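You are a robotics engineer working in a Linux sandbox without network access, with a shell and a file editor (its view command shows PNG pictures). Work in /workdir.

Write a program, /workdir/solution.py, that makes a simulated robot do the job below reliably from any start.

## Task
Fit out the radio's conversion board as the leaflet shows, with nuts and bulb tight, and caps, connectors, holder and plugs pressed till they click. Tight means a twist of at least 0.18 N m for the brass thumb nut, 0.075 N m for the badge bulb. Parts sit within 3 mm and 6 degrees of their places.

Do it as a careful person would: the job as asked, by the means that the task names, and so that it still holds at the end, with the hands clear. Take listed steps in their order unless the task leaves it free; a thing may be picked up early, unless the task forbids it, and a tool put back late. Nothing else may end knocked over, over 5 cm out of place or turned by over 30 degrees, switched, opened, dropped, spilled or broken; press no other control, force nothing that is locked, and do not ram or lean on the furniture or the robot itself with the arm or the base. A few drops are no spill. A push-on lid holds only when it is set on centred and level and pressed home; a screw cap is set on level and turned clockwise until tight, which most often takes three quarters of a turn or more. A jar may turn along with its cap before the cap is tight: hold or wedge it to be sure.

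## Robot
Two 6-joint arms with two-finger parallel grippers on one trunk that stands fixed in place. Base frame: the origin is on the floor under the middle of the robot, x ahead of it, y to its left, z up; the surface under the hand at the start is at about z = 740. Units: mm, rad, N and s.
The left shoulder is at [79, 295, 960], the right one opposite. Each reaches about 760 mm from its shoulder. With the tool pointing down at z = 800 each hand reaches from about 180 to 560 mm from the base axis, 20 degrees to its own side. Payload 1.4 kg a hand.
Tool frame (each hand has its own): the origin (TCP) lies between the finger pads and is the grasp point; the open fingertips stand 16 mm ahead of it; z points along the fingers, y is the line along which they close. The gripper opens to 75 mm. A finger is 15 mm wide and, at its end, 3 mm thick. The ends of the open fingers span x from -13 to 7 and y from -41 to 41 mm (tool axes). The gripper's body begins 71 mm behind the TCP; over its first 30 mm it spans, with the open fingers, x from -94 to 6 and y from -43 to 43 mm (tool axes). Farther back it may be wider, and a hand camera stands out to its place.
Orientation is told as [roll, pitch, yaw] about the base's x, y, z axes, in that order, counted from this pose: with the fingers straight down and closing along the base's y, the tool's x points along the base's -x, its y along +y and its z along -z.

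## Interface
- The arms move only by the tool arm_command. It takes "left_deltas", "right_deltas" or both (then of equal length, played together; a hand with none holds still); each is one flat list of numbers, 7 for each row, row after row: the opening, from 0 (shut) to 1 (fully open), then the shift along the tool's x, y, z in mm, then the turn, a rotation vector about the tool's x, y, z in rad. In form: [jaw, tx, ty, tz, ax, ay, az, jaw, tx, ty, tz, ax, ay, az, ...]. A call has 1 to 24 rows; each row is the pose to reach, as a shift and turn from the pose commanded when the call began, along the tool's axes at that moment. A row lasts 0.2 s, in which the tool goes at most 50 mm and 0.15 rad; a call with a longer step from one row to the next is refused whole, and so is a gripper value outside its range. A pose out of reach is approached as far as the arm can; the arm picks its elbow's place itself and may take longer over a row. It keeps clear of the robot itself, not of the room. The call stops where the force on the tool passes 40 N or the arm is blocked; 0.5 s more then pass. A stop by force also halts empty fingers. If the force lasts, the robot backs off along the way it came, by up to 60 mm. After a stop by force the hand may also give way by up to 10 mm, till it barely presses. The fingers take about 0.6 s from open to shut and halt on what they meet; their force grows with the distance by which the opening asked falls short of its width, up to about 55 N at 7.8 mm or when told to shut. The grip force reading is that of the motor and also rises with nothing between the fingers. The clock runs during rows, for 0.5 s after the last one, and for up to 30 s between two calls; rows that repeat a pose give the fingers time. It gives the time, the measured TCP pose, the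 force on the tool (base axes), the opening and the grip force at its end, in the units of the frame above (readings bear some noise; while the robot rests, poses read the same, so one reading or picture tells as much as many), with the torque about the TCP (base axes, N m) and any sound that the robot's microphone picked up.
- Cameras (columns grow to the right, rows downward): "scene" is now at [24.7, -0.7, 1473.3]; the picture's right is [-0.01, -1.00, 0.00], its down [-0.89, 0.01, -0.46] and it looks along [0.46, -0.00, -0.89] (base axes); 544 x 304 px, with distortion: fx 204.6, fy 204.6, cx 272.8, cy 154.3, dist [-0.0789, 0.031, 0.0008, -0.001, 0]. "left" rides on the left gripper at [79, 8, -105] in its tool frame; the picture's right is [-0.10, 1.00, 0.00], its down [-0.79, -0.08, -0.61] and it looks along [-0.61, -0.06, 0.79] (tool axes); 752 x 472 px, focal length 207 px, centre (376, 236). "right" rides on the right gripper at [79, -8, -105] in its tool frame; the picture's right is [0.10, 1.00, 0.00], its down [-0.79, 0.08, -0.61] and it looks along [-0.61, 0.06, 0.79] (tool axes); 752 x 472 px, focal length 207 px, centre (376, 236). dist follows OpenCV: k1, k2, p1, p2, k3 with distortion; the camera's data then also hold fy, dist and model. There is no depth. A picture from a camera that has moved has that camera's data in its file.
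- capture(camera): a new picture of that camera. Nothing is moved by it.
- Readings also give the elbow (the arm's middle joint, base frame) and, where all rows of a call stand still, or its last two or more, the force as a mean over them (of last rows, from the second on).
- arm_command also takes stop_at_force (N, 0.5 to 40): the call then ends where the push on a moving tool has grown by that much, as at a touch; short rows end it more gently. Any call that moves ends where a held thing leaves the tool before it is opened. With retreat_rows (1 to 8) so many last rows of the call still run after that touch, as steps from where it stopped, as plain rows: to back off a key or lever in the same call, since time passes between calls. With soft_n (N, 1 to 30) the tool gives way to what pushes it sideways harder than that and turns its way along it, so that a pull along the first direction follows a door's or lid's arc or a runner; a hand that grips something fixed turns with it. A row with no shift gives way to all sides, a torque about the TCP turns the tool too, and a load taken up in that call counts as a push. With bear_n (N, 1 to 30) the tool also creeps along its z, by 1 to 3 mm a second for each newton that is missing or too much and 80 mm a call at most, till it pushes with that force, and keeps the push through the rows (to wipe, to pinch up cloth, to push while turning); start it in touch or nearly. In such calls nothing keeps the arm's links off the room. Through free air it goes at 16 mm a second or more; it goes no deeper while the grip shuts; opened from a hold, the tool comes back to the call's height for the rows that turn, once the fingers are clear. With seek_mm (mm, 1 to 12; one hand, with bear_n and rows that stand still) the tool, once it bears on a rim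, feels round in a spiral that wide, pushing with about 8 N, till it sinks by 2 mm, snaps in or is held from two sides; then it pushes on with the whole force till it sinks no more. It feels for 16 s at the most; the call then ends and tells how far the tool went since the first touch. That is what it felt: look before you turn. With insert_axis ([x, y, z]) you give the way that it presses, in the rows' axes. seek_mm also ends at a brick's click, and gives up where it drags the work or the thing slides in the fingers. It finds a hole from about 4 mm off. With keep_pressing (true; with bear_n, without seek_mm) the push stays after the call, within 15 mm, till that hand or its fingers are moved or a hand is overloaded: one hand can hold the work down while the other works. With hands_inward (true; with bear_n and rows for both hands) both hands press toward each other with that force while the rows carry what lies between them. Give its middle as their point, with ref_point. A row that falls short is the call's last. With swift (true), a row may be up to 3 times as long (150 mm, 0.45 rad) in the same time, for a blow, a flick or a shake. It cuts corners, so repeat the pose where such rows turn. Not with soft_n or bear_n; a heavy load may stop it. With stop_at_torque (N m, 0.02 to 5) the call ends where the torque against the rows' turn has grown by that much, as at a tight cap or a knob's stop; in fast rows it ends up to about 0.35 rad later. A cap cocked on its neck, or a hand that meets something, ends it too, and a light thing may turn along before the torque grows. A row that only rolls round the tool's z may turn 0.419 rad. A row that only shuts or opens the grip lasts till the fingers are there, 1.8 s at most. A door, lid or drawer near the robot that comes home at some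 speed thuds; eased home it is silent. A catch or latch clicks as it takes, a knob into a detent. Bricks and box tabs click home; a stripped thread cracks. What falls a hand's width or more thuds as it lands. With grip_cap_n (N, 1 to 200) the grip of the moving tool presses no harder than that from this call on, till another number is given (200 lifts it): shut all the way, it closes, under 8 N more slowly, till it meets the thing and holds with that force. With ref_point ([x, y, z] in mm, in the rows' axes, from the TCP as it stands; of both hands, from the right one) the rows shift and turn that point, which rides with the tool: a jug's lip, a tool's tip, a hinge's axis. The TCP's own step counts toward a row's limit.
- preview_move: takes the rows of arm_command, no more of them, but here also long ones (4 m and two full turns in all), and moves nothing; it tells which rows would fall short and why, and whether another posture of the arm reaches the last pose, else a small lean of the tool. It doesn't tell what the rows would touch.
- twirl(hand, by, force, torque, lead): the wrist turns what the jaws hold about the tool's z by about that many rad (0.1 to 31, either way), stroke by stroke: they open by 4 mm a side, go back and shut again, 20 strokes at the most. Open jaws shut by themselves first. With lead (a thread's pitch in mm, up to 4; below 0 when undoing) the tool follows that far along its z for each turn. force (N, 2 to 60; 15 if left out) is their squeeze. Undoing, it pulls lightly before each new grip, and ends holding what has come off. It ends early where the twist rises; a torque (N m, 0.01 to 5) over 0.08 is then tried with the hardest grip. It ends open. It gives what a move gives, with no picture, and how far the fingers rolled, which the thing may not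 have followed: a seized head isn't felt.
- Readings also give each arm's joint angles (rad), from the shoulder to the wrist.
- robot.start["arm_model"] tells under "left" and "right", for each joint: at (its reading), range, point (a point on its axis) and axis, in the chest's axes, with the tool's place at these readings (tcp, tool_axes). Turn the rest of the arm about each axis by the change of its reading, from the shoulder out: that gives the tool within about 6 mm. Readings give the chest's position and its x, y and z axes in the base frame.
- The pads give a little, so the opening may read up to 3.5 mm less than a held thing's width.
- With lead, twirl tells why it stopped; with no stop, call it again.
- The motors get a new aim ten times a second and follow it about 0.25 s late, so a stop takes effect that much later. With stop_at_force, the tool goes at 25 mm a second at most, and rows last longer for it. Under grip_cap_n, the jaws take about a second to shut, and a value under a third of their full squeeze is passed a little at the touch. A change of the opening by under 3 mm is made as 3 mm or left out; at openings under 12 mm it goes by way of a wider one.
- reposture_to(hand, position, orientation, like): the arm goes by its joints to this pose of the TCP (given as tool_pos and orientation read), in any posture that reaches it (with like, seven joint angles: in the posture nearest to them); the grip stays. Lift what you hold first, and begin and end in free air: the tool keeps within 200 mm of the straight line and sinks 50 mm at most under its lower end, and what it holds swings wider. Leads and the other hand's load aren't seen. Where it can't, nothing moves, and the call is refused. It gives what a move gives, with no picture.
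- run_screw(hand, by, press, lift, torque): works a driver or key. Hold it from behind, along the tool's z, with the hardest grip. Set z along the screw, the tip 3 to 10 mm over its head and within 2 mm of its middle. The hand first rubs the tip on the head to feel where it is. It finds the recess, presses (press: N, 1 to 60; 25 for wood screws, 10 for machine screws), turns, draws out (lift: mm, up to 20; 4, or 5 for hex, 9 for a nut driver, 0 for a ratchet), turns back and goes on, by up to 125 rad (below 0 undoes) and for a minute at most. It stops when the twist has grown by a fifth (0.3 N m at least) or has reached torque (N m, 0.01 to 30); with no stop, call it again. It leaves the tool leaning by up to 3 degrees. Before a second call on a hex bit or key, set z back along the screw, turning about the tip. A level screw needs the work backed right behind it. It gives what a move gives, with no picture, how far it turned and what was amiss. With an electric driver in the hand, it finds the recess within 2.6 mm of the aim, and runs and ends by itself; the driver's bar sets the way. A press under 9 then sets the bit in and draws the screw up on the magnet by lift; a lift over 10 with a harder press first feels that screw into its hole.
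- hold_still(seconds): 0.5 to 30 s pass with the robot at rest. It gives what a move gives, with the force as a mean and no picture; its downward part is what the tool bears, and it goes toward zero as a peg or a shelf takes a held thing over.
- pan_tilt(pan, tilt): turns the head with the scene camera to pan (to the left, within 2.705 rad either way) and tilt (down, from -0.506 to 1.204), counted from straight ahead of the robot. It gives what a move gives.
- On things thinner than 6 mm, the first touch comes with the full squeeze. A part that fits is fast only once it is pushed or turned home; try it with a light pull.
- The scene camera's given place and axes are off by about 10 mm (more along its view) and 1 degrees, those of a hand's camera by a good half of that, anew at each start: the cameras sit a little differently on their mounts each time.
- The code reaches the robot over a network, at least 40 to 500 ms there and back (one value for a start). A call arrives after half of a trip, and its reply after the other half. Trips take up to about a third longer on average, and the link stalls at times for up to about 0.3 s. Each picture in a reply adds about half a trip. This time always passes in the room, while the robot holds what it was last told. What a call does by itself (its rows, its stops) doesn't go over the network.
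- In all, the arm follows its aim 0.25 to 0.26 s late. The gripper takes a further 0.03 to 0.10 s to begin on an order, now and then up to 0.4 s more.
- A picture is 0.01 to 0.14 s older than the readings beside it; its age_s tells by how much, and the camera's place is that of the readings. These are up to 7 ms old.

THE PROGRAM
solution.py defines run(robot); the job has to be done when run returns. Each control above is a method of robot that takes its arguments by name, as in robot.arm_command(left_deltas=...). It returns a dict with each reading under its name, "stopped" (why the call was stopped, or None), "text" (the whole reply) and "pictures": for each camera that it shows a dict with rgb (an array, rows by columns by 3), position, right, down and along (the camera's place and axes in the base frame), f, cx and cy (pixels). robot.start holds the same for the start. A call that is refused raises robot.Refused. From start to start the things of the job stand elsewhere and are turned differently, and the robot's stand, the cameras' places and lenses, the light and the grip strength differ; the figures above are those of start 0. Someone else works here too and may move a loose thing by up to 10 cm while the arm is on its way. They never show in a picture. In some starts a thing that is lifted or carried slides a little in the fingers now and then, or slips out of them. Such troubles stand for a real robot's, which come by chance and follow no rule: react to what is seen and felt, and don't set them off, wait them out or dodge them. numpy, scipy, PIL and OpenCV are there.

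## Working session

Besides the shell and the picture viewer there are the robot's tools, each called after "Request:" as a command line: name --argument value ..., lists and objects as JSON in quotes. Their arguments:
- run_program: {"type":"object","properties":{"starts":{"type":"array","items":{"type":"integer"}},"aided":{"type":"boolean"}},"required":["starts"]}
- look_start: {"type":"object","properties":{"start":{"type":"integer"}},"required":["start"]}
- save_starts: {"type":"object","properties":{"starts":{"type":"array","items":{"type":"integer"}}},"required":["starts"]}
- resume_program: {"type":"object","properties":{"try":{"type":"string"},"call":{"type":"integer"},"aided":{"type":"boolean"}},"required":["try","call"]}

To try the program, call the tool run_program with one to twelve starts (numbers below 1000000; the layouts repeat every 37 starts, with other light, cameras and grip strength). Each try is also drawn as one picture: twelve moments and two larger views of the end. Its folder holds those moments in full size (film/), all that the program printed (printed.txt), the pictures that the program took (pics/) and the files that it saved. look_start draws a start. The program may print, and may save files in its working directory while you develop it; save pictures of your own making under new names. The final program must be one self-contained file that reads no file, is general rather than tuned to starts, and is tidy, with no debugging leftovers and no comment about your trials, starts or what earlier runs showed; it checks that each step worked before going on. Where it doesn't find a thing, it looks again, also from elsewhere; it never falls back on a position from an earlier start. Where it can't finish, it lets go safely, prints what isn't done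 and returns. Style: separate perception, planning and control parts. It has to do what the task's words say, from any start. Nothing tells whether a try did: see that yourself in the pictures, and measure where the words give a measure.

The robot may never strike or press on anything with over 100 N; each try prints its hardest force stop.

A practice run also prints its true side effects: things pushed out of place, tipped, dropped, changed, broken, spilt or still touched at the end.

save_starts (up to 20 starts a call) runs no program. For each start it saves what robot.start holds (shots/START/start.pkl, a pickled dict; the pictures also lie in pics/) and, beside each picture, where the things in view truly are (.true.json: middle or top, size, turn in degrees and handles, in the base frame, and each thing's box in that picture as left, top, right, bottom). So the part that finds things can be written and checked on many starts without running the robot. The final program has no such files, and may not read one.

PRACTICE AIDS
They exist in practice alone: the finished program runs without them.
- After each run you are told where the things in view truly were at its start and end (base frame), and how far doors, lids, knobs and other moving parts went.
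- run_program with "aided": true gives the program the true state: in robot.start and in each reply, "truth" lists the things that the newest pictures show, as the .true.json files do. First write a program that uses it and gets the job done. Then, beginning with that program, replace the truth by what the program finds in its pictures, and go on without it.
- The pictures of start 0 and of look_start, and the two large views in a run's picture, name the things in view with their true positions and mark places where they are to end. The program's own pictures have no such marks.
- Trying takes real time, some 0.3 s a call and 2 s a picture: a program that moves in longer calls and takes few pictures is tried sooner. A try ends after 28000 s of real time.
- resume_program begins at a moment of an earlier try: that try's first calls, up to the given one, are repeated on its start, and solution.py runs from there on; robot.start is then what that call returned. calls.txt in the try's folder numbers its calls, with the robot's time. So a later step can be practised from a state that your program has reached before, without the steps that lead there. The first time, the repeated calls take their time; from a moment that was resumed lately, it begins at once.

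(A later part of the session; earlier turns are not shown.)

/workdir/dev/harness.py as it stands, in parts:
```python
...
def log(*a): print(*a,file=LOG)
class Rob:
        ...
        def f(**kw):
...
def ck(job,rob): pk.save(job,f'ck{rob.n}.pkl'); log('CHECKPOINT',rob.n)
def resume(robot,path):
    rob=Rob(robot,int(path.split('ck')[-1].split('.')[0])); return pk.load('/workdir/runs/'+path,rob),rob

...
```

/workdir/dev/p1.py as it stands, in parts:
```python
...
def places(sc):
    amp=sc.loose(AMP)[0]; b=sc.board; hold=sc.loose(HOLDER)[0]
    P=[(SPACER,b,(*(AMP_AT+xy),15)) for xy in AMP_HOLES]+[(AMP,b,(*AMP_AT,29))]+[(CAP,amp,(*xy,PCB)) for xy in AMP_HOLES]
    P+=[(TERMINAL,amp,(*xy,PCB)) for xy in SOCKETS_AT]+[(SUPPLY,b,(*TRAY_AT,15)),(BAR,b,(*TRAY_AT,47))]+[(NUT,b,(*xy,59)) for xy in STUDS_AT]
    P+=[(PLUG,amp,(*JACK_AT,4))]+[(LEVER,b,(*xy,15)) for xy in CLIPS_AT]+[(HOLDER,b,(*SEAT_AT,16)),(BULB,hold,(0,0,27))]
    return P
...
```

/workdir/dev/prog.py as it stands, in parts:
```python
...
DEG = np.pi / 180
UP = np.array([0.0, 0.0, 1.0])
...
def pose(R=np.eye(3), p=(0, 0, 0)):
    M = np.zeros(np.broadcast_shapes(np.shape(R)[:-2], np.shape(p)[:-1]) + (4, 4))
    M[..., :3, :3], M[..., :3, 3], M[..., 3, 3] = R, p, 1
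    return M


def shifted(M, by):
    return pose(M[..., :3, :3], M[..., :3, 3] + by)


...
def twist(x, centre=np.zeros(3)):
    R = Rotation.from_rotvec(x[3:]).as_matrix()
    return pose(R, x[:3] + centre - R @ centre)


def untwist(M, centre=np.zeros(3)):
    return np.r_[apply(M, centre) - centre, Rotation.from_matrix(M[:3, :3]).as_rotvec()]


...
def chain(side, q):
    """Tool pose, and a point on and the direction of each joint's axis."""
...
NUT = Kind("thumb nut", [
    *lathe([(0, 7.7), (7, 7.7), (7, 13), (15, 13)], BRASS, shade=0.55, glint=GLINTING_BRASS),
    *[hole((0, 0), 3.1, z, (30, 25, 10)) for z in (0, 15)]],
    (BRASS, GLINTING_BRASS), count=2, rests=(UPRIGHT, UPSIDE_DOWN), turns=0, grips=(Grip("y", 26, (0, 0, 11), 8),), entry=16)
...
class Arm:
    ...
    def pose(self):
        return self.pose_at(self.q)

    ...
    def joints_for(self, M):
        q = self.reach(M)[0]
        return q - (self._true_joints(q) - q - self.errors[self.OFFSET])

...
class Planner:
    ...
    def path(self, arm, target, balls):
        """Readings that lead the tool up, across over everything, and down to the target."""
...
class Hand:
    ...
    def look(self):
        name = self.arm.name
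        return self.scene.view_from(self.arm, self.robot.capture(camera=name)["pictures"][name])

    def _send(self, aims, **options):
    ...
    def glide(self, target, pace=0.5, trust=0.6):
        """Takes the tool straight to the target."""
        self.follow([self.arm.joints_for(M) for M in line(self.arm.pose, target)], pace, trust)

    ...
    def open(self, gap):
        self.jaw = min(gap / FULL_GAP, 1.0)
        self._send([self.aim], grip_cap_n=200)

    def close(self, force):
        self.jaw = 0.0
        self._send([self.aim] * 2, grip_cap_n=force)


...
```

```bash
cd /workdir && cut -c1-260 runs/020_start37/log.txt | grep -v "track board"
```

```text
88 128s l follow<glide<<module> 3 [563.6 133.5 825.3] F [-0.3 -0.6  1.5] M [ 0.01  0.05 -0.05] gap 24.9 33.1
89 129s l follow<glide<<module> 3 [564.  133.2 820.3] F [-0.7  0.3  1.9] M [-0.05  0.14 -0.04] gap 24.9 32.9
[ 0.83 -0.39  5.39 -0.28 -0.07  0.1 ]
90 130s l open<<module><_run_code 1 [564.5 133.  819.5] F [-5.5   2.19  1.05] M [-0.04  0.05  0.02] gap 34.9 0.0
91 132s l turn<<module><_run_code 5 [566.9 132.  820.9] F [ 2.9 -1.8  1. ] M [ 0.   -0.01 -0.03] gap 34.9 0.0
92 capture {'camera': 'left'} <module><_run_code<_run_module_as_main
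      track thumb nut True (75, 0.67, 1.6, array([-2.14, -0.19,  0.87,  0.18, -0.08,  0.01]))
  seen [ 0.2  -0.23  5.55 -0.22 -0.09  0.  ]
93 134s l follow<settle<<module> 4 [564.9 132.9 820.1] F [1.4 0.1 0.7] M [ 0.01  0.02 -0.02] gap 34.9 0.0
94 135s l follow<settle<<module> 4 [564.2 132.8 819.2] F [ 1.8 -1.4  0.9] M [0.03 0.03 0.01] gap 34.9 0.0
95 137s l follow<settle<<module> 4 [564.8 133.1 820.7] F [-0.2 -0.5  1.8] M [0.03 0.04 0.  ] gap 34.9 0.1
96 138s l follow<settle<<module> 4 [563.9 132.4 819.6] F [ 1.5 -0.5  1. ] M [0.04 0.04 0.01] gap 34.9 0.0
97 139s l close<<module><_run_code 2 [564.4 131.3 818.8] F [0.92 0.11 0.36] M [-0.02  0.02 -0.03] gap 24.9 36.7
closed [ 0.58 -0.49  4.   -0.18  0.11 30.02]
98 144s l turn<<module><_run_code 21 [563.5 135.3 821.1] F [-7.1 -0.5 -3.5] M [-0.08 -0.06  0.07] gap 24.9 37.5
stroke 0 None [ -0.13  -1.18   3.83  -0.02   0.14 -69.63]
99 145s l open<<module><_run_code 1 [563.6 135.4 820.9] F [-6.96  1.23 -0.9 ] M [0.05 0.02 0.05] gap 34.9 0.0
100 149s l turn<<module><_run_code 15 [564.1 129.7 819.7] F [-8.2  4.1 -0.1] M [-0.06  0.03 -0.02] gap 34.9 0.1
101 capture {'camera': 'left'} <module><_run_code<_run_module_as_main
      track thumb nut True (75, 0.73, 2.4, array([-2.48, -1.29,  0.82, -0.22, -0.06, -0.03]))
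  seen [-0.2  -0.48  5.4  -0.28 -0.11 -0.  ]
102 151s l follow<settle<<module> 4 [564.8 131.3 819.9] F [ 0.3 -0.2  1.9] M [-0.02  0.06 -0.03] gap 34.9 0.0
103 152s l follow<settle<<module> 4 [564.4 132.6 819.3] F [ 2.5 -1.4  1.2] M [0.01 0.03 0.04] gap 34.9 0.0
104 154s l close<<module><_run_code 2 [565.1 133.2 819.6] F [ 2.87 -1.79  1.68] M [0.05 0.05 0.01] gap 24.4 37.0
closed [ 0.68 -0.38  4.82 -0.19  0.16 29.99]
105 158s l turn<<module><_run_code 21 [563.7 136.6 821.4] F [-8.2  1.4 -2. ] M [ 0.01 -0.09  0.09] gap 24.4 36.9
stroke 1 None [  0.11   0.22   4.21   0.27   0.08 -69.2 ]
106 160s l open<<module><_run_code 1 [563.3 136.5 820.6] F [-0.82  0.15  0.09] M [0.02 0.   0.06] gap 35.4 0.1
107 163s l turn<<module><_run_code 15 [563.9 131.6 819.4] F [ 5.2 -2.6  0.3] M [ 0.02  0.03 -0.02] gap 35.4 0.1
108 capture {'camera': 'left'} <module><_run_code<_run_module_as_main
      track thumb nut True (76, 0.76, 1.8, array([-2.06, -0.58,  1.41, -0.26,  0.15, -0.  ]))
  seen [-0.56 -0.33  5.84 -0.34 -0.04  0.  ]
109 165s l follow<settle<<module> 4 [562.1 132.8 817.5] F [ 0.5 -0.3  0. ] M [ 0.03  0.03 -0.02] gap 35.4 0.0
110 166s l follow<settle<<module> 4 [564.3 131.8 821. ] F [-5.3  2.4 -0.2] M [0.01 0.03 0.  ] gap 35.4 0.1
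111 168s l close<<module><_run_code 2 [564.2 131.  818.7] F [-4.93  2.33  0.24] M [-0.12 -0.11 -0.08] gap 24.4 37.0
closed [ 0.61 -0.37  3.95 -0.28 -0.12 30.12]
112 172s l turn<<module><_run_code 21 [563.4 136.9 820.5] F [-6.9  0.3 -3.2] M [0.05 0.14 0.04] gap 24.4 36.2
stroke 2 None [ -0.04   0.65   3.39   0.38  -0.17 -68.86]
113 173s l open<<module><_run_code 1 [564.4 137.3 822.7] F [-5.8   1.07 -0.44] M [0.02 0.   0.06] gap 35.4 0.1
114 177s l turn<<module><_run_code 15 [563.8 131.8 819.7] F [ 4.8 -2.4  0.3] M [ 0.05  0.05 -0.03] gap 35.4 0.1
115 capture {'camera': 'left'} <module><_run_code<_run_module_as_main
      track thumb nut True (75, 0.75, 1.7, array([-1.95, -0.3 ,  0.63, -0.18,  0.16,  0.  ]))
  seen [-0.83 -0.42  5.85 -0.38 -0.    0.  ]
116 179s l follow<settle<<module> 4 [563.5 132.3 819.4] F [2.8 0.  1.1] M [ 0.01  0.02 -0.02] gap 35.4 0.1
117 181s l close<<module><_run_code 2 [564.6 132.  820.2] F [-2.63  0.9   0.78] M [ 0.   -0.04  0.  ] gap 24.8 36.6
closed [ 0.8  -0.13  5.54 -0.08 -0.12 30.11]
118 185s l turn<<module><_run_code 21 [563.7 136.9 822.1] F [-8.2  1.2 -0.7] M [ 0.1  -0.01  0.06] gap 24.8 36.9
stroke 3 None [  0.14   0.56   4.92   0.07   0.06 -69.29]
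119 186s l open<<module><_run_code 1 [564.8 137.  822.2] F [-6.84  0.71  0.03] M [0.05 0.01 0.04] gap 34.8 0.2
120 190s l turn<<module><_run_code 15 [565.1 131.4 820.6] F [-7.4  3.9 -0.5] M [-0.06 -0.01 -0.08] gap 34.8 0.0
121 capture {'camera': 'left'} <module><_run_code<_run_module_as_main
      track thumb nut True (75, 0.75, 2.8, array([-1.87, -1.18, -0.35,  0.04,  0.09, -0.03]))
  seen [-1.05 -0.55  4.93 -0.38  0.03  0.  ]
122 192s l follow<settle<<module> 4 [563.4 132.6 818.3] F [ 3.8 -0.9  0.5] M [ 0.    0.03 -0.06] gap 34.8 0.0
123 193s l follow<settle<<module> 4 [564.8 132.9 820.5] F [ 2.1 -1.1  1.4] M [ 0.01  0.04 -0.04] gap 34.8 0.0
124 195s l close<<module><_run_code 2 [565.6 132.9 821.6] F [ 0.45 -0.09  1.81] M [-0.02  0.02 -0.01] gap 24.8 37.2
closed [ 1.42 -0.29  6.99  0.05 -0.33 30.12]
125 200s l turn<<module><_run_code 21 [564.1 135.6 823.4] F [-8.9  0.3  0.2] M [0.02 0.07 0.04] gap 24.8 37.1
stroke 4 None [  0.59  -0.82   6.2   -0.19  -0.14 -69.34]
126 200s l open<<module><_run_code 1 [564.1 135.5 822.9] F [-7.13  0.79  0.35] M [-0.03  0.04  0.04] gap 34.6 0.0
127 204s l turn<<module><_run_code 15 [564.4 130.8 820.9] F [-9.2  2.6 -0.4] M [-0.05  0.   -0.05] gap 34.6 0.0
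128 capture {'camera': 'left'} <module><_run_code<_run_module_as_main
      track thumb nut True (75, 0.74, 0.6, array([-1.19, -0.5 ,  0.37,  0.04, -0.08, -0.01]))
  seen [-1.18 -0.62  4.82 -0.38  0.02  0.  ]
129 206s l close<<module><_run_code 2 [564.5 132.  820.3] F [ 0.11 -0.01  0.56] M [ 0.02  0.04 -0.05] gap 24.3 36.1
closed [ 0.45 -0.68  5.58 -0.18  0.09 30.03]
130 211s l turn<<module><_run_code 21 [563.8 136.3 822.4] F [-2.4  1.3  0.1] M [-0.05 -0.03  0.04] gap 24.3 35.8
stroke 5 None [  0.25  -0.07   5.21  -0.09   0.01 -69.22]
131 212s l open<<module><_run_code 1 [564.1 136.3 822.4] F [-6.11  0.8   0.16] M [0.   0.03 0.05] gap 35.2 0.0
132 216s l turn<<module><_run_code 15 [564.5 131.6 820.7] F [-4.6  2.6  0.4] M [-0.02  0.03 -0.04] gap 35.2 0.1
133 capture {'camera': 'left'} <module><_run_code<_run_module_as_main
      track thumb nut True (75, 0.69, 0.9, array([-1.35, -0.68,  0.57, -0.34, -0.01, -0.01]))
  seen [-1.33 -0.7   4.77 -0.44  0.01 -0.  ]
134 218s l close<<module><_run_code 2 [564.8 131.9 820.9] F [ 0.83 -0.25  1.68] M [ 0.02  0.16 -0.01] gap 24.8 36.5
closed [ 1.11  0.19  6.2  -0.39 -0.15 30.19]
135 223s l turn<<module><_run_code 21 [563.7 136.4 822.2] F [-9.1  1.7  2. ] M [ 0.05 -0.15  0.07] gap 24.8 36.4
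stroke 6 None [  0.06   0.05   4.97  -0.21   0.23 -69.21]
136 224s l open<<module><_run_code 1 [563.7 136.  821.4] F [ 0.5  -0.53  0.35] M [0.   0.05 0.03] gap 34.6 0.0
137 227s l turn<<module><_run_code 15 [564.2 130.9 820.4] F [-2.4  1.9 -0.7] M [-0.04  0.05 -0.05] gap 34.6 0.1
138 capture {'camera': 'left'} <module><_run_code<_run_module_as_main
      track thumb nut True (74, 0.72, 0.6, array([-0.85,  0.15,  0.27, -0.01,  0.09,  0.01]))
  seen [-1.43 -0.7   4.79 -0.44  0.03 -0.  ]
139 230s l close<<module><_run_code 2 [564.2 131.4 820.4] F [-1.41  0.66  1.32] M [-0.01 -0.01  0.01] gap 24.9 33.9
closed [ 0.65 -0.1   5.75 -0.19 -0.15 30.14]
140 235s l turn<<module><_run_code 21 [563.6 135.9 822.4] F [-7.7  1.1 -1.4] M [-0.08  0.14  0.05] gap 24.9 32.9
stroke 7 None [  0.07  -0.44   5.24   0.     0.14 -68.81]
CHECKPOINT 140
141 235s l turn<<module><_run_code 1 [563.9 136.4 822.3] F [-7.8  0.8 -0.6] M [ 0.01 -0.15  0.05] gap 24.9 33.8
2 [  0.2    0.08   5.04  -0.07   0.48 -69.96]
142 236s l turn<<module><_run_code 1 [563.9 136.9 822.4] F [-10.2   0.7  -1. ] M [ 0.04 -0.17  0.08] gap 24.9 33.9
5 [  0.1    0.42   5.02  -0.24   0.19 -72.73]
143 237s l turn<<module><_run_code 1 [563.9 136.7 822.6] F [-7.9  0.9  0.9] M [0.11 0.18 0.05] gap 24.9 32.9
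8 [  0.02   0.12   5.12  -0.15   0.03 -75.69]
144 238s l turn<<module><_run_code 1 [564.1 137.1 822.5] F [-10.5   1.8   0.3] M [ 0.03 -0.2   0.07] gap 24.9 32.9
11 [ -0.05   0.5    4.84  -0.16   0.34 -79.29]
145 239s l turn<<module><_run_code 1 [564.1 137.1 822.8] F [-7.4  0.8 -1. ] M [0.03 0.23 0.07] gap 24.9 33.2
14 [ -0.07   0.35   5.08  -0.12  -0.15 -81.89]
146 240s l turn<<module><_run_code 1 [564.1 136.1 823. ] F [ 7.4 -1.2  3.7] M [0.06 0.24 0.02] gap 24.9 33.8
17 [  0.11   0.31   5.18   0.07  -0.07 -84.65]
147 240s l turn<<module><_run_code 1 [564.3 137.  822.7] F [-9.2  0.3  0.7] M [0.09 0.01 0.07] gap 24.9 33.0
20 [ -0.28   0.17   4.7   -0.12   0.12 -88.11]
148 241s l turn<<module><_run_code 1 [564.7 137.3 823.1] F [-0.2 -0.8  0.5] M [0.15 0.3  0.04] gap 24.9 32.9
23 [ -0.1    0.48   4.98  -0.1    0.36 -91.1 ]
149 242s l turn<<module><_run_code 1 [563.9 137.7 824.5] F [-5.2  1.3  2.7] M [ 0.   -0.18  0.03] gap 24.9 33.6
26 [ -1.02   0.83   6.3    0.04   0.38 -94.04]
150 243s l turn<<module><_run_code 1 [563.1 136.8 824.4] F [-4.2  0.4  3. ] M [0.07 0.11 0.1 ] gap 24.9 33.2
29 [ -1.51   0.5    6.18   0.42  -0.24 -96.94]
```

```bash
cd /workdir && cat > solution.py <<'EOF'
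import sys; sys.path.insert(0,'/workdir/dev')
from harness import *
def run(robot):
    job,rob=resume(robot,'020_start37/ck140.pkl'); f=job.fitter; sc=job.scene
    place=job.places[13]; hand=f.hands[sc.arms['left']]; arm=hand.arm
    th=[t for t in sc.things if t.kind is NUT and t.parent is sc.board][0]
    T0=shifted(arm.pose,-5.2*UP); c=place.pose[:3,3]
    def tool(h,a=0): return shifted(twist(np.r_[0,0,0,0,0,a+69*DEG],c)@T0,h*UP)
    def at(): return untwist(arm.pose@inv(tool(0)),c)*D
    def turn(h,a0,a1,step,**o):
        A=np.linspace(a0,a1,int(abs(a1-a0)/step)+2)[1:]*DEG
        return hand._send([chain(arm.side,arm.joints_for(tool(h,a)))[0] for a in A],**o)
    a0=-70; h=3.5
    for n in range(22):
        hand.open(26+9); turn(h,a0,30,7.5); hand.close(40)
        s=turn(h-.5,30,-70,7.5,stop_at_torque=.25); log('stroke',n,s,at()); a0=at()[5]; h=max(h-.27,0)
        if s: break
    ck(job,rob)
    for a in range(2,30,3):
        turn(h-.5,a0-a+1,a0-a,5); log(a,at())
EOF
```

```text
(no output)
```

Request:
resume_program --try "020_start37" --call 140

```text
start 37: the program ran to its end; ended at 386 s after 70 calls; force stops 0; side effects: cb nut1 is still touched; picture: runs/021_start37/film.png
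truly, at the start (base frame, mm): conversion board middle [476.0, 76.0, 778.0], turned -93.0 degrees; red amplifier module middle [549.0, -168.0, 751.0], turned 16.0 degrees; white spacer middle [516.0, -88.0, 747.0], turned 147.0 degrees; white spacer middle [591.0, -93.0, 747.0], turned -108.0 degrees; white spacer middle [610.0, 142.0, 747.0], turned 158.0 degrees; white spacer middle [439.0, -207.0, 747.0], turned -79.0 degrees; black power supply middle [542.0, 311.0, 756.0], turned 31.0 degrees; wooden clamp bar middle [300.0, 186.0, 746.0], turned -160.0 degrees; black post cap middle [442.0, -302.0, 746.0], turned -131.0 degrees; black post cap middle [299.0, -71.0, 746.0], turned 76.0 degrees; black post cap middle [486.0, -254.0, 746.0], turned -111.0 degrees; black post cap middle [341.0, -93.0, 746.0], turned -155.0 degrees; green terminal block middle [288.0, -139.0, 746.0], turned 174.0 degrees; green terminal block middle [610.0, -39.0, 746.0], turned -128.0 degrees; brass thumb nut middle [308.0, 108.0, 747.0], turned 12.0 degrees; brass thumb nut middle [414.0, 280.0, 747.0], turned -105.0 degrees
truly, at the end (base frame, mm): conversion board middle [477.0, 76.0, 778.0], turned -93.0 degrees; red amplifier module middle [549.0, -168.0, 751.0], turned 16.0 degrees; white spacer middle [516.0, -88.0, 747.0], turned 147.0 degrees; white spacer middle [591.0, -93.0, 747.0], turned -108.0 degrees; white spacer middle [610.0, 142.0, 747.0], turned 158.0 degrees; white spacer middle [439.0, -207.0, 747.0], turned -79.0 degrees; black power supply middle [532.0, 137.0, 771.0], turned -93.0 degrees; wooden clamp bar middle [532.0, 131.0, 795.0], turned -93.0 degrees; black post cap middle [442.0, -302.0, 746.0], turned -131.0 degrees; black post cap middle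 [486.0, -254.0, 746.0], turned -111.0 degrees; black post cap middle [341.0, -93.0, 746.0], turned -155.0 degrees; green terminal block middle [288.0, -139.0, 746.0], turned 174.0 degrees; green terminal block middle [610.0, -39.0, 746.0], turned -128.0 degrees; brass thumb nut middle [308.0, 108.0, 747.0], turned 12.0 degrees; brass thumb nut middle [565.0, 130.0, 806.0], turned 161.0 degrees; green lever connector middle [653.0, 399.0, 747.0], turned 119.0 degrees
```

```bash
cd /workdir && cut -c1-300 runs/021_start37/log.txt | grep -v "track board" | grep -v "open<\|close<" | tail -62
```

```text
148 254s l turn<<module><_run_code 14 [563.9 136.  821.2] F [-9.5  1.1  0.3] M [-0.08  0.03  0.05] gap 24.4 35.7
stroke 1 None [  0.22   0.13   3.96  -0.11   0.22 -68.87]
150 258s l turn<<module><_run_code 14 [565.2 131.2 819. ] F [-7.6  3.3  0. ] M [-0.06  0.01 -0.03] gap 35.5 0.1
152 263s l turn<<module><_run_code 14 [564.1 135.7 820.7] F [-9.9  1.4  0.4] M [-0.01 -0.18  0.09] gap 24.9 37.1
stroke 2 None [  0.45  -0.26   3.46  -0.24  -0.05 -69.09]
154 267s l turn<<module><_run_code 14 [565.7 131.6 818.3] F [-8.3  2.8  0.1] M [-0.06 -0.01 -0.09] gap 34.9 0.1
156 272s l turn<<module><_run_code 14 [564.5 135.4 820.3] F [-9.   0.9  0.2] M [0.12 0.11 0.1 ] gap 24.6 36.9
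stroke 3 None [  0.87  -0.62   3.06  -0.29  -0.23 -69.18]
158 277s l turn<<module><_run_code 14 [565.3 131.4 818.3] F [-9.1  3.3  0.7] M [-0.08 -0.02 -0.07] gap 34.6 0.0
160 282s l turn<<module><_run_code 14 [564.5 135.3 820.4] F [-9.7  2.2 -1.7] M [ 0.   -0.19  0.09] gap 24.3 36.9
stroke 4 None [  0.82  -0.64   3.14  -0.17   0.06 -69.32]
162 286s l turn<<module><_run_code 14 [565.9 130.3 817.9] F [-6.5  3.7  0.4] M [-0.01  0.05 -0.04] gap 35.2 0.2
164 291s l turn<<module><_run_code 14 [564.2 135.3 819.7] F [-8.8  1.5 -1.3] M [-0.04  0.23  0.04] gap 24.8 36.6
stroke 5 None [  0.56  -0.64   2.47  -0.16  -0.05 -68.88]
166 295s l turn<<module><_run_code 14 [565.  130.9 818. ] F [-7.9  3.5  0.1] M [-0.02 -0.02 -0.04] gap 34.8 0.2
168 300s l turn<<module><_run_code 14 [564.6 135.6 819.7] F [-9.7  1.4  0.5] M [ 0.11 -0.18  0.03] gap 24.8 36.1
stroke 6 None [  0.97  -0.37   2.47  -0.23  -0.14 -68.94]
170 305s l turn<<module><_run_code 14 [565.8 131.2 818. ] F [ 2.1 -0.8 -0.3] M [ 0.01  0.06 -0.03] gap 34.8 0.0
172 310s l turn<<module><_run_code 14 [564.4 135.6 819.4] F [-10.1   2.1  -1. ] M [-0.02 -0.25  0.07] gap 24.1 36.6
stroke 7 None [  0.73  -0.34   2.15  -0.15  -0.01 -69.47]
174 314s l turn<<module><_run_code 14 [565.2 131.2 817.7] F [-5.5  2.3  0.3] M [-0.03 -0.04 -0.05] gap 35.2 0.1
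176 319s l turn<<module><_run_code 14 [564.6 135.1 819.7] F [-10.4   1.6   0.9] M [ 0.01 -0.05  0.06] gap 24.8 36.8
stroke 8 None [  0.93  -0.89   2.45  -0.32  -0.08 -68.94]
178 324s l turn<<module><_run_code 14 [565.2 130.3 817.9] F [-9.1  4.7 -0.6] M [-0.03 -0.01 -0.05] gap 34.6 0.1
180 328s l turn<<module><_run_code 14 [564.2 135.2 819.7] F [-9.1  1.2  0. ] M [-0.07  0.11  0.07] gap 24.8 37.1
stroke 9 None [  0.56  -0.74   2.47  -0.16  -0.04 -68.94]
182 332s l turn<<module><_run_code 14 [564.9 130.9 817. ] F [-6.6  3.8  0.9] M [-0.05 -0.05 -0.06] gap 34.8 0.0
184 337s l turn<<module><_run_code 14 [564.4 135.7 818.6] F [-10.4   1.7   1. ] M [-0.01 -0.22  0.08] gap 24.3 37.2
stroke 10 None [  0.72  -0.22   1.35  -0.12   0.04 -69.46]
186 342s l turn<<module><_run_code 14 [565.1 130.7 816.4] F [-7.7  3.5 -0.6] M [-0.07 -0.02 -0.05] gap 35.2 0.1
188 347s l turn<<module><_run_code 14 [564.6 135.4 818.3] F [-9.3  1.8 -0.8] M [-0.04 -0.03  0.1 ] gap 24.6 36.9
stroke 11 None [  0.9   -0.45   1.05   0.02   0.23 -69.34]
190 351s l turn<<module><_run_code 14 [565.8 130.1 816.9] F [-8.8  4.2  0.3] M [-0.04 -0.01 -0.03] gap 34.6 0.0
192 356s l turn<<module><_run_code 14 [564.4 135.1 817.9] F [-10.4   1.2  -0.5] M [-0.01 -0.13  0.06] gap 24.9 33.3
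stroke 12 None [  0.74  -0.85   0.66  -0.19  -0.08 -69.23]
194 361s l turn<<module><_run_code 14 [564.8 130.6 816.2] F [-8.1  3.5  0.5] M [-0.07  0.01 -0.07] gap 34.9 0.0
196 366s l turn<<module><_run_code 14 [564.  135.8 818.1] F [-9.3  1.9 -1.3] M [-0.06  0.11  0.06] gap 24.4 37.0
stroke 13 None [  0.3    0.02   0.87   0.12   0.37 -69.05]
198 370s l turn<<module><_run_code 14 [565.7 130.8 817.6] F [ 3.  -0.8  0.4] M [-0.02  0.03 -0.02] gap 35.5 0.0
200 377s l turn<<module><_run_code 14 [564.2 135.6 817.8] F [ 6.5 -1.3  2. ] M [ 0.12 -0.09 -0.08] gap 24.4 32.8 stopped in row 14 (left hand): the torque grew by the amount asked; the commanded pose is now the measured one
stroke 14 stopped in row 14 (left hand): the torque grew by the amount asked; the commanded pose is now the measured one [  0.59  -0.17   0.69  -0.18   0.24 -65.39]
CHECKPOINT 200
201 378s l turn<<module><_run_code 1 [563.7 134.9 817.6] F [ 7.2 -1.8  3.1] M [0.07 0.24 0.07] gap 24.4 32.4
2 [  0.16  -1.     0.49  -0.3   -0.22 -66.08]
202 379s l turn<<module><_run_code 1 [564.2 136.5 817.5] F [-10.1   0.9  -0.8] M [-0.05  0.02  0.17] gap 24.4 31.9
5 [  0.52   0.56   0.25  -0.33  -0.   -68.85]
203 380s l turn<<module><_run_code 1 [563.9 135.1 817.8] F [ 7.9 -2.6  3.3] M [0.08 0.24 0.13] gap 24.3 32.3
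8 [  0.55   0.1    0.5   -0.11  -0.22 -71.29]
204 380s l turn<<module><_run_code 1 [564.4 136.1 817.4] F [-10.4   0.9  -0.9] M [-0.01 -0.13  0.23] gap 24.3 31.9
11 [  0.5    0.1   -0.07  -0.07   0.19 -74.44]
205 381s l turn<<module><_run_code 1 [564.5 136.3 817.6] F [-9.2  1.4 -1.1] M [-0.01  0.14  0.14] gap 24.3 31.8
14 [  0.47   0.29   0.     0.07   0.37 -77.54]
206 382s l turn<<module><_run_code 1 [565.  136.3 818.3] F [ 2.7 -0.4 -0.9] M [0.04 0.25 0.18] gap 24.3 31.6
17 [  0.85   0.12   0.57  -0.12   0.15 -80.48]
207 383s l turn<<module><_run_code 1 [564.7 136.1 818.1] F [-9.6  2.  -0.2] M [ 0.06 -0.25  0.24] gap 24.3 32.0
20 [  0.38  -0.1    0.24  -0.07   0.31 -83.56]
208 384s l turn<<module><_run_code 1 [564.8 136.2 818.2] F [-10.4   0.7  -0.6] M [-0.05 -0.28  0.24] gap 24.3 31.7
23 [  0.37  -0.09   0.23  -0.05   0.14 -86.71]
209 385s l turn<<module><_run_code 1 [565.1 135.8 818.8] F [ 8.7 -2.   2.2] M [0.1  0.3  0.09] gap 24.3 31.8
26 [  0.58  -0.31   0.71   0.02   0.26 -89.79]
210 386s l turn<<module><_run_code 1 [565.2 136.3 818.4] F [-3.  -0.5  1.5] M [0.2  0.15 0.14] gap 24.3 32.3
29 [  0.5   -0.07   0.22   0.07   0.18 -92.64]
```

```bash
cd /workdir && ls runs/021_start37/film; python -c "
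import cv2
im=cv2.imread('runs/021_start37/film.png'); print(im.shape)"
```

```text
00_126s.png
01_144s.png
02_152s.png
03_172s.png
04_199s.png
05_223s.png
06_235s.png
07_263s.png
08_295s.png
09_332s.png
10_351s.png
11_386s.png
(1000, 1280, 3)
```

View /workdir/runs/021_start37/film.png

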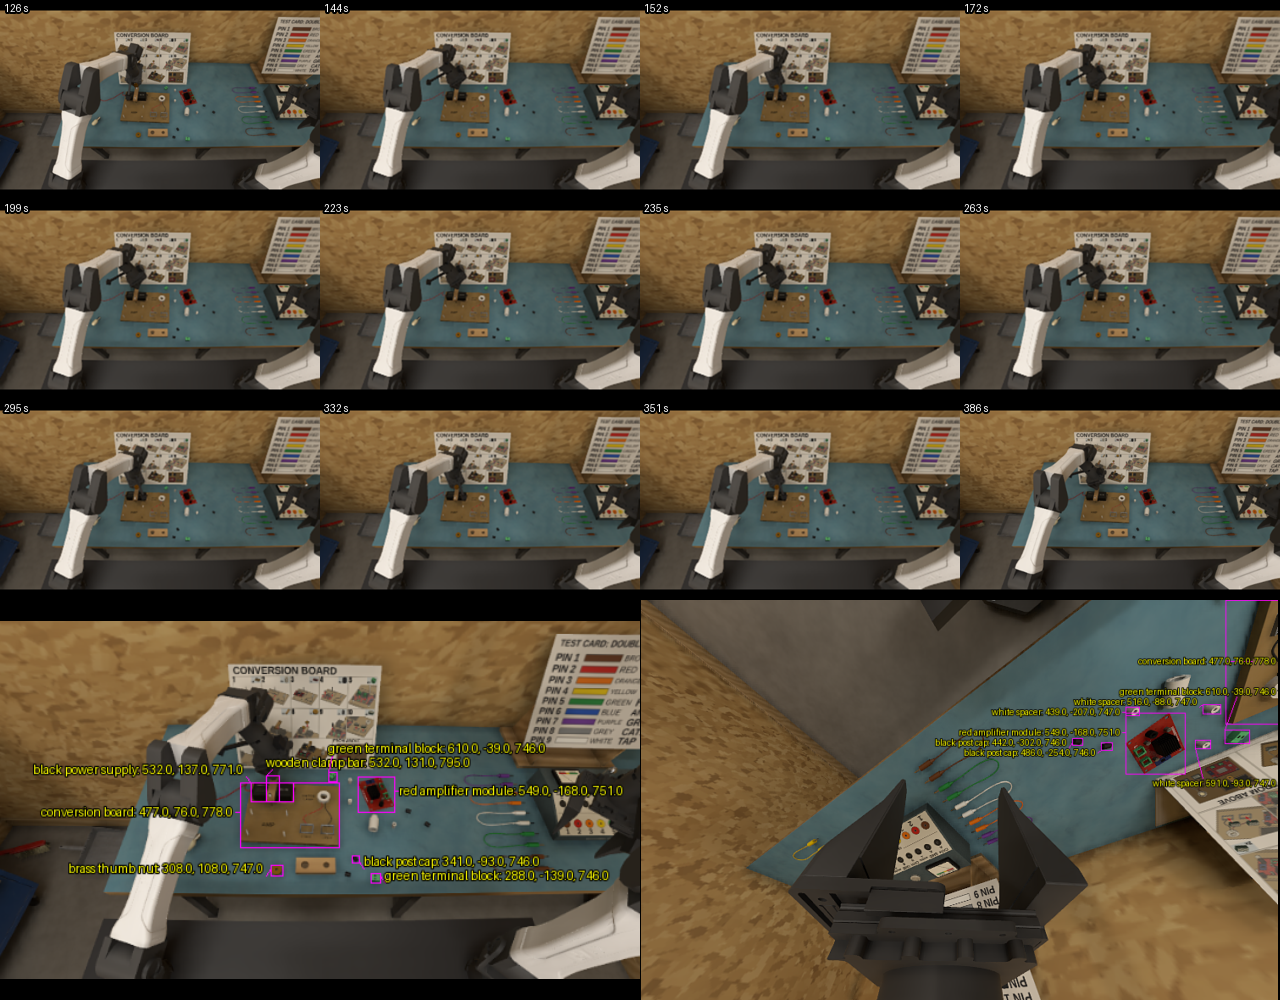

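```bash
cd /workdir && cat > solution.py <<'EOF'
import sys; sys.path.insert(0,'/workdir/dev')
from harness import *
def run(robot):
    job,rob=resume(robot,'021_start37/ck200.pkl'); f=job.fitter; sc=job.scene
    place=job.places[13]; hand=f.hands[sc.arms['left']]; arm=hand.arm
    T0=shifted(arm.pose,-.7*UP); c=place.pose[:3,3]
    def tool(h,a=0): return shifted(twist(np.r_[0,0,0,0,0,a+65.4*DEG],c)@T0,h*UP)
    def at(): return untwist(arm.pose@inv(tool(0)),c)*D
    def turn(h,a0,a1,step,**o):
        A=np.linspace(a0,a1,int(abs(a1-a0)/step)+2)[1:]*DEG
        return hand._send([chain(arm.side,arm.joints_for(tool(h,a)))[0] for a in A],**o)
    a0=-65.4
    for tq in (.25,.25,.3,.4,.5,.7,1.,1.5):
        hand.open(26+9); turn(0,a0,30,7.5); hand.close(55)
        s=turn(0,30,-40,3.2,stop_at_torque=tq); log('stroke',tq,s,at()); a0=at()[5]
        r=rob.capture(camera='left'); log([t for t in r.get('truth',[]) if 'nut' in t['name'] or 'bar' in t['name'] or 'board' in t['name']])
    hand.open(60); hand.glide(shifted(tool(0),40*UP)); hand.look()
EOF
```

```text
(no output)
```

Request:
resume_program --try "021_start37" --call 200 --aided true

```text
start 37: the program crashed; ended at 426 s after 32 calls; force stops 0; side effects: none; picture: runs/022_start37/film.png
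truly, at the start (base frame, mm): conversion board middle [476.0, 76.0, 778.0], turned -93.0 degrees; red amplifier module middle [549.0, -168.0, 751.0], turned 16.0 degrees; white spacer middle [516.0, -88.0, 747.0], turned 147.0 degrees; white spacer middle [591.0, -93.0, 747.0], turned -108.0 degrees; white spacer middle [610.0, 142.0, 747.0], turned 158.0 degrees; white spacer middle [439.0, -207.0, 747.0], turned -79.0 degrees; black power supply middle [542.0, 311.0, 756.0], turned 31.0 degrees; wooden clamp bar middle [300.0, 186.0, 746.0], turned -160.0 degrees; black post cap middle [442.0, -302.0, 746.0], turned -131.0 degrees; black post cap middle [299.0, -71.0, 746.0], turned 76.0 degrees; black post cap middle [486.0, -254.0, 746.0], turned -111.0 degrees; black post cap middle [341.0, -93.0, 746.0], turned -155.0 degrees; green terminal block middle [288.0, -139.0, 746.0], turned 174.0 degrees; green terminal block middle [610.0, -39.0, 746.0], turned -128.0 degrees; brass thumb nut middle [308.0, 108.0, 747.0], turned 12.0 degrees; brass thumb nut middle [414.0, 280.0, 747.0], turned -105.0 degrees
truly, at the end (base frame, mm): conversion board middle [474.0, 78.0, 778.0], turned -94.0 degrees; red amplifier module middle [549.0, -168.0, 751.0], turned 16.0 degrees; white spacer middle [516.0, -88.0, 747.0], turned 147.0 degrees; white spacer middle [591.0, -93.0, 747.0], turned -108.0 degrees; white spacer middle [610.0, 142.0, 747.0], turned 158.0 degrees; white spacer middle [439.0, -207.0, 747.0], turned -79.0 degrees; black power supply middle [531.0, 138.0, 771.0], turned -94.0 degrees; wooden clamp bar middle [531.0, 132.0, 796.0], turned -94.0 degrees; black post cap middle [442.0, -302.0, 746.0], turned -131.0 degrees; black post cap middle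 [486.0, -254.0, 746.0], turned -111.0 degrees; green terminal block middle [288.0, -139.0, 746.0], turned 174.0 degrees; green terminal block middle [610.0, -39.0, 746.0], turned -128.0 degrees; brass thumb nut middle [308.0, 108.0, 747.0], turned 12.0 degrees; brass thumb nut middle [564.0, 130.0, 806.0], turned 51.0 degrees; badge lamp holder middle [443.0, -150.0, 753.0], turned -11.0 degrees; badge bulb middle [384.0, 338.0, 750.0], turned 39.0 degrees
Traceback (most recent call last):
  File "/workdir/dev/prog.py", line 1556, in _send
    reply = self.robot.arm_command(**{arm.name + "_deltas": list(map(float, rows))}, **options)
  File "/workdir/dev/harness.py", line 15, in f
    try: r=getattr(s.r,name)(**kw)
           ~~~~~~~~~~~~~~~~~^^^^^^
Refused: row 1 steps farther than a row can; nothing moved

During handling of the above exception, another exception occurred:

Traceback (most recent call last):
  File "solution.py", line 14, in run
    hand.open(26+9); turn(0,a0,30,7.5); hand.close(55)
                     ~~~~^^^^^^^^^^^^^
  File "solution.py", line 11, in turn
    return hand._send([chain(arm.side,arm.joints_for(tool(h,a)))[0] for a in A],**o)
           ~~~~~~~~~~^^^^^^^^^^^^^^^^^^^^^^^^^^^^^^^^^^^^^^^^^^^^^^^^^^^^^^^^^^^^^^^
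  File "/workdir/dev/prog.py", line 1558, in _send
    raise Trouble(f"move refused: {refusal}")
prog.Trouble: move refused: row 1 steps farther than a row can; nothing moved
```

```bash
cd /workdir && cut -c1-900 runs/022_start37/log.txt | grep -v "track board" | grep -v "open<\|close<\|capture" | tail -62
```

```text
202 381s l turn<<module><_run_code 13 [564.9 132.1 815.8] F [-7.1  3.5 -0.3] M [-0.07 -0.02 -0.09] gap 35.4 0.1
204 389s l turn<<module><_run_code 22 [564.9 134.3 816. ] F [ 5.  -1.4  2.5] M [ 0.18  0.   -0.11] gap 24.1 55.3 stopped in row 20 (left hand): the torque grew by the amount asked; the commanded pose is now the measured one
stroke 0.25 stopped in row 20 (left hand): the torque grew by the amount asked; the commanded pose is now the measured one [  1.19  -0.56   0.52  -0.3   -0.42 -24.54]
[{'name': 'conversion board', 'centre': [477.0, 76.0, 778.0], 'size': [260.0, 190.0, 75.0], 'yaw': -93.0, 'tilt': 0, 'foot_top_z': [740.0, 815.0]}, {'name': 'wooden clamp bar', 'centre': [532.0, 131.0, 795.0], 'size': [22.0, 90.0, 12.0], 'yaw': -93.0, 'tilt': 6, 'foot_top_z': [784.0, 806.0]}, {'name': 'brass thumb nut', 'centre': [308.0, 108.0, 747.0], 'size': [26.0, 26.0, 15.0], 'yaw': 12.0, 'tilt': 0, 'foot_top_z': [740.0, 755.0]}, {'name': 'brass thumb nut', 'centre': [565.0, 130.0, 806.0], 'size': [26.0, 26.0, 15.0], 'yaw': 137.0, 'tilt': 0, 'foot_top_z': [798.0, 814.0]}]
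207 393s l turn<<module><_run_code 8 [564.3 131.4 814.8] F [-7.8  3.3  0.1] M [-0.08 -0.05 -0.03] gap 35.1 0.0
209 395s l turn<<module><_run_code 22 [565.4 132.4 815.1] F [-7.6  3.  -2.4] M [ 0.17  0.05 -0.07] gap 24.3 54.9 stopped in row 3 (left hand): the torque grew by the amount asked; the commanded pose is now the measured one
stroke 0.25 stopped in row 3 (left hand): the torque grew by the amount asked; the commanded pose is now the measured one [ 0.69 -1.77  0.34 -0.45 -0.3  27.6 ]
[{'name': 'conversion board', 'centre': [477.0, 76.0, 778.0], 'size': [260.0, 190.0, 75.0], 'yaw': -93.0, 'tilt': 0, 'foot_top_z': [740.0, 815.0]}, {'name': 'wooden clamp bar', 'centre': [532.0, 131.0, 795.0], 'size': [22.0, 90.0, 12.0], 'yaw': -93.0, 'tilt': 6, 'foot_top_z': [784.0, 806.0]}, {'name': 'brass thumb nut', 'centre': [308.0, 108.0, 747.0], 'size': [26.0, 26.0, 15.0], 'yaw': 12.0, 'tilt': 0, 'foot_top_z': [740.0, 755.0]}, {'name': 'brass thumb nut', 'centre': [565.0, 130.0, 806.0], 'size': [26.0, 26.0, 15.0], 'yaw': 133.0, 'tilt': 0, 'foot_top_z': [798.0, 813.0]}]
212 397s l turn<<module><_run_code 1 [564.8 132.7 815.8] F [-7.5  3.8  0.3] M [-0.02 -0.02 -0.01] gap 35.2 0.1
214 403s l turn<<module><_run_code 22 [565.3 134.4 816.3] F [-1.8  0.8  0.3] M [ 0.17 -0.03  0.02] gap 24.1 55.4 stopped in row 10 (left hand): the torque grew by the amount asked; the commanded pose is now the measured one
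stroke 0.3 stopped in row 10 (left hand): the torque grew by the amount asked; the commanded pose is now the measured one [ 1.   -0.54  1.44 -0.49 -0.36  3.44]
[{'name': 'conversion board', 'centre': [477.0, 76.0, 778.0], 'size': [260.0, 190.0, 75.0], 'yaw': -93.0, 'tilt': 0, 'foot_top_z': [740.0, 815.0]}, {'name': 'wooden clamp bar', 'centre': [532.0, 131.0, 795.0], 'size': [22.0, 90.0, 12.0], 'yaw': -93.0, 'tilt': 6, 'foot_top_z': [784.0, 806.0]}, {'name': 'brass thumb nut', 'centre': [308.0, 108.0, 747.0], 'size': [26.0, 26.0, 15.0], 'yaw': 12.0, 'tilt': 0, 'foot_top_z': [740.0, 755.0]}, {'name': 'brass thumb nut', 'centre': [565.0, 131.0, 806.0], 'size': [26.0, 26.0, 15.0], 'yaw': 107.0, 'tilt': 0, 'foot_top_z': [798.0, 813.0]}]
217 405s l turn<<module><_run_code 4 [564.3 131.6 815. ] F [-7.8  3.4 -0.4] M [-0.07 -0.07 -0.06] gap 35.1 0.0
219 408s l turn<<module><_run_code 22 [565.5 134.  815.7] F [-1.6 -0.2 -0.2] M [0.15 0.04 0.05] gap 24.4 55.5 stopped in row 3 (left hand): the torque grew by the amount asked; the commanded pose is now the measured one
stroke 0.4 stopped in row 3 (left hand): the torque grew by the amount asked; the commanded pose is now the measured one [ 0.84 -0.46  0.99 -0.52 -0.56 25.73]
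[{'name': 'conversion board', 'centre': [477.0, 77.0, 778.0], 'size': [260.0, 190.0, 75.0], 'yaw': -92.0, 'tilt': 0, 'foot_top_z': [740.0, 815.0]}, {'name': 'wooden clamp bar', 'centre': [532.0, 131.0, 795.0], 'size': [22.0, 90.0, 12.0], 'yaw': -92.0, 'tilt': 7, 'foot_top_z': [784.0, 806.0]}, {'name': 'brass thumb nut', 'centre': [308.0, 108.0, 747.0], 'size': [26.0, 26.0, 15.0], 'yaw': 12.0, 'tilt': 0, 'foot_top_z': [740.0, 755.0]}, {'name': 'brass thumb nut', 'centre': [565.0, 131.0, 806.0], 'size': [26.0, 26.0, 15.0], 'yaw': 103.0, 'tilt': 0, 'foot_top_z': [798.0, 813.0]}]
222 410s l turn<<module><_run_code 1 [564.1 131.4 816.6] F [-1.6  1.6  1.3] M [-0.06  0.04 -0.05] gap 35.4 0.1
224 414s l turn<<module><_run_code 22 [564.7 133.9 815.4] F [-4.9  2.7 -0.4] M [ 0.15  0.01 -0.06] gap 24.3 55.3 stopped in row 7 (left hand): the torque grew by the amount asked; the commanded pose is now the measured one
stroke 0.5 stopped in row 7 (left hand): the torque grew by the amount asked; the commanded pose is now the measured one [ 0.16 -0.8   0.62 -0.56 -0.26 15.16]
[{'name': 'conversion board', 'centre': [477.0, 77.0, 778.0], 'size': [260.0, 190.0, 75.0], 'yaw': -92.0, 'tilt': 0, 'foot_top_z': [740.0, 815.0]}, {'name': 'wooden clamp bar', 'centre': [532.0, 131.0, 795.0], 'size': [22.0, 90.0, 12.0], 'yaw': -92.0, 'tilt': 7, 'foot_top_z': [784.0, 807.0]}, {'name': 'brass thumb nut', 'centre': [308.0, 108.0, 747.0], 'size': [26.0, 26.0, 15.0], 'yaw': 12.0, 'tilt': 0, 'foot_top_z': [740.0, 755.0]}, {'name': 'brass thumb nut', 'centre': [565.0, 131.0, 806.0], 'size': [26.0, 26.0, 15.0], 'yaw': 91.0, 'tilt': 0, 'foot_top_z': [798.0, 813.0]}]
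227 416s l turn<<module><_run_code 2 [564.4 132.  815.9] F [-5.9  3.6  0.2] M [-0.07 -0.03 -0.07] gap 35.2 0.1
229 425s l turn<<module><_run_code 22 [563.6 134.9 817.4] F [ 7.9 -2.6  2.9] M [0.06 0.15 0.4 ] gap 24.8 55.4
stroke 0.7 None [ -0.25  -0.21   1.35  -0.68   0.16 -36.89]
[{'name': 'conversion board', 'centre': [474.0, 78.0, 778.0], 'size': [260.0, 190.0, 75.0], 'yaw': -94.0, 'tilt': 0, 'foot_top_z': [740.0, 815.0]}, {'name': 'wooden clamp bar', 'centre': [531.0, 132.0, 796.0], 'size': [22.0, 90.0, 12.0], 'yaw': -94.0, 'tilt': 8, 'foot_top_z': [784.0, 808.0]}, {'name': 'brass thumb nut', 'centre': [308.0, 108.0, 747.0], 'size': [26.0, 26.0, 15.0], 'yaw': 12.0, 'tilt': 0, 'foot_top_z': [740.0, 755.0]}, {'name': 'brass thumb nut', 'centre': [564.0, 130.0, 806.0], 'size': [26.0, 26.0, 15.0], 'yaw': 51.0, 'tilt': 0, 'foot_top_z': [798.0, 813.0]}]
232 arm_command REFUSED row 1 steps farther than a row can; nothing moved
```

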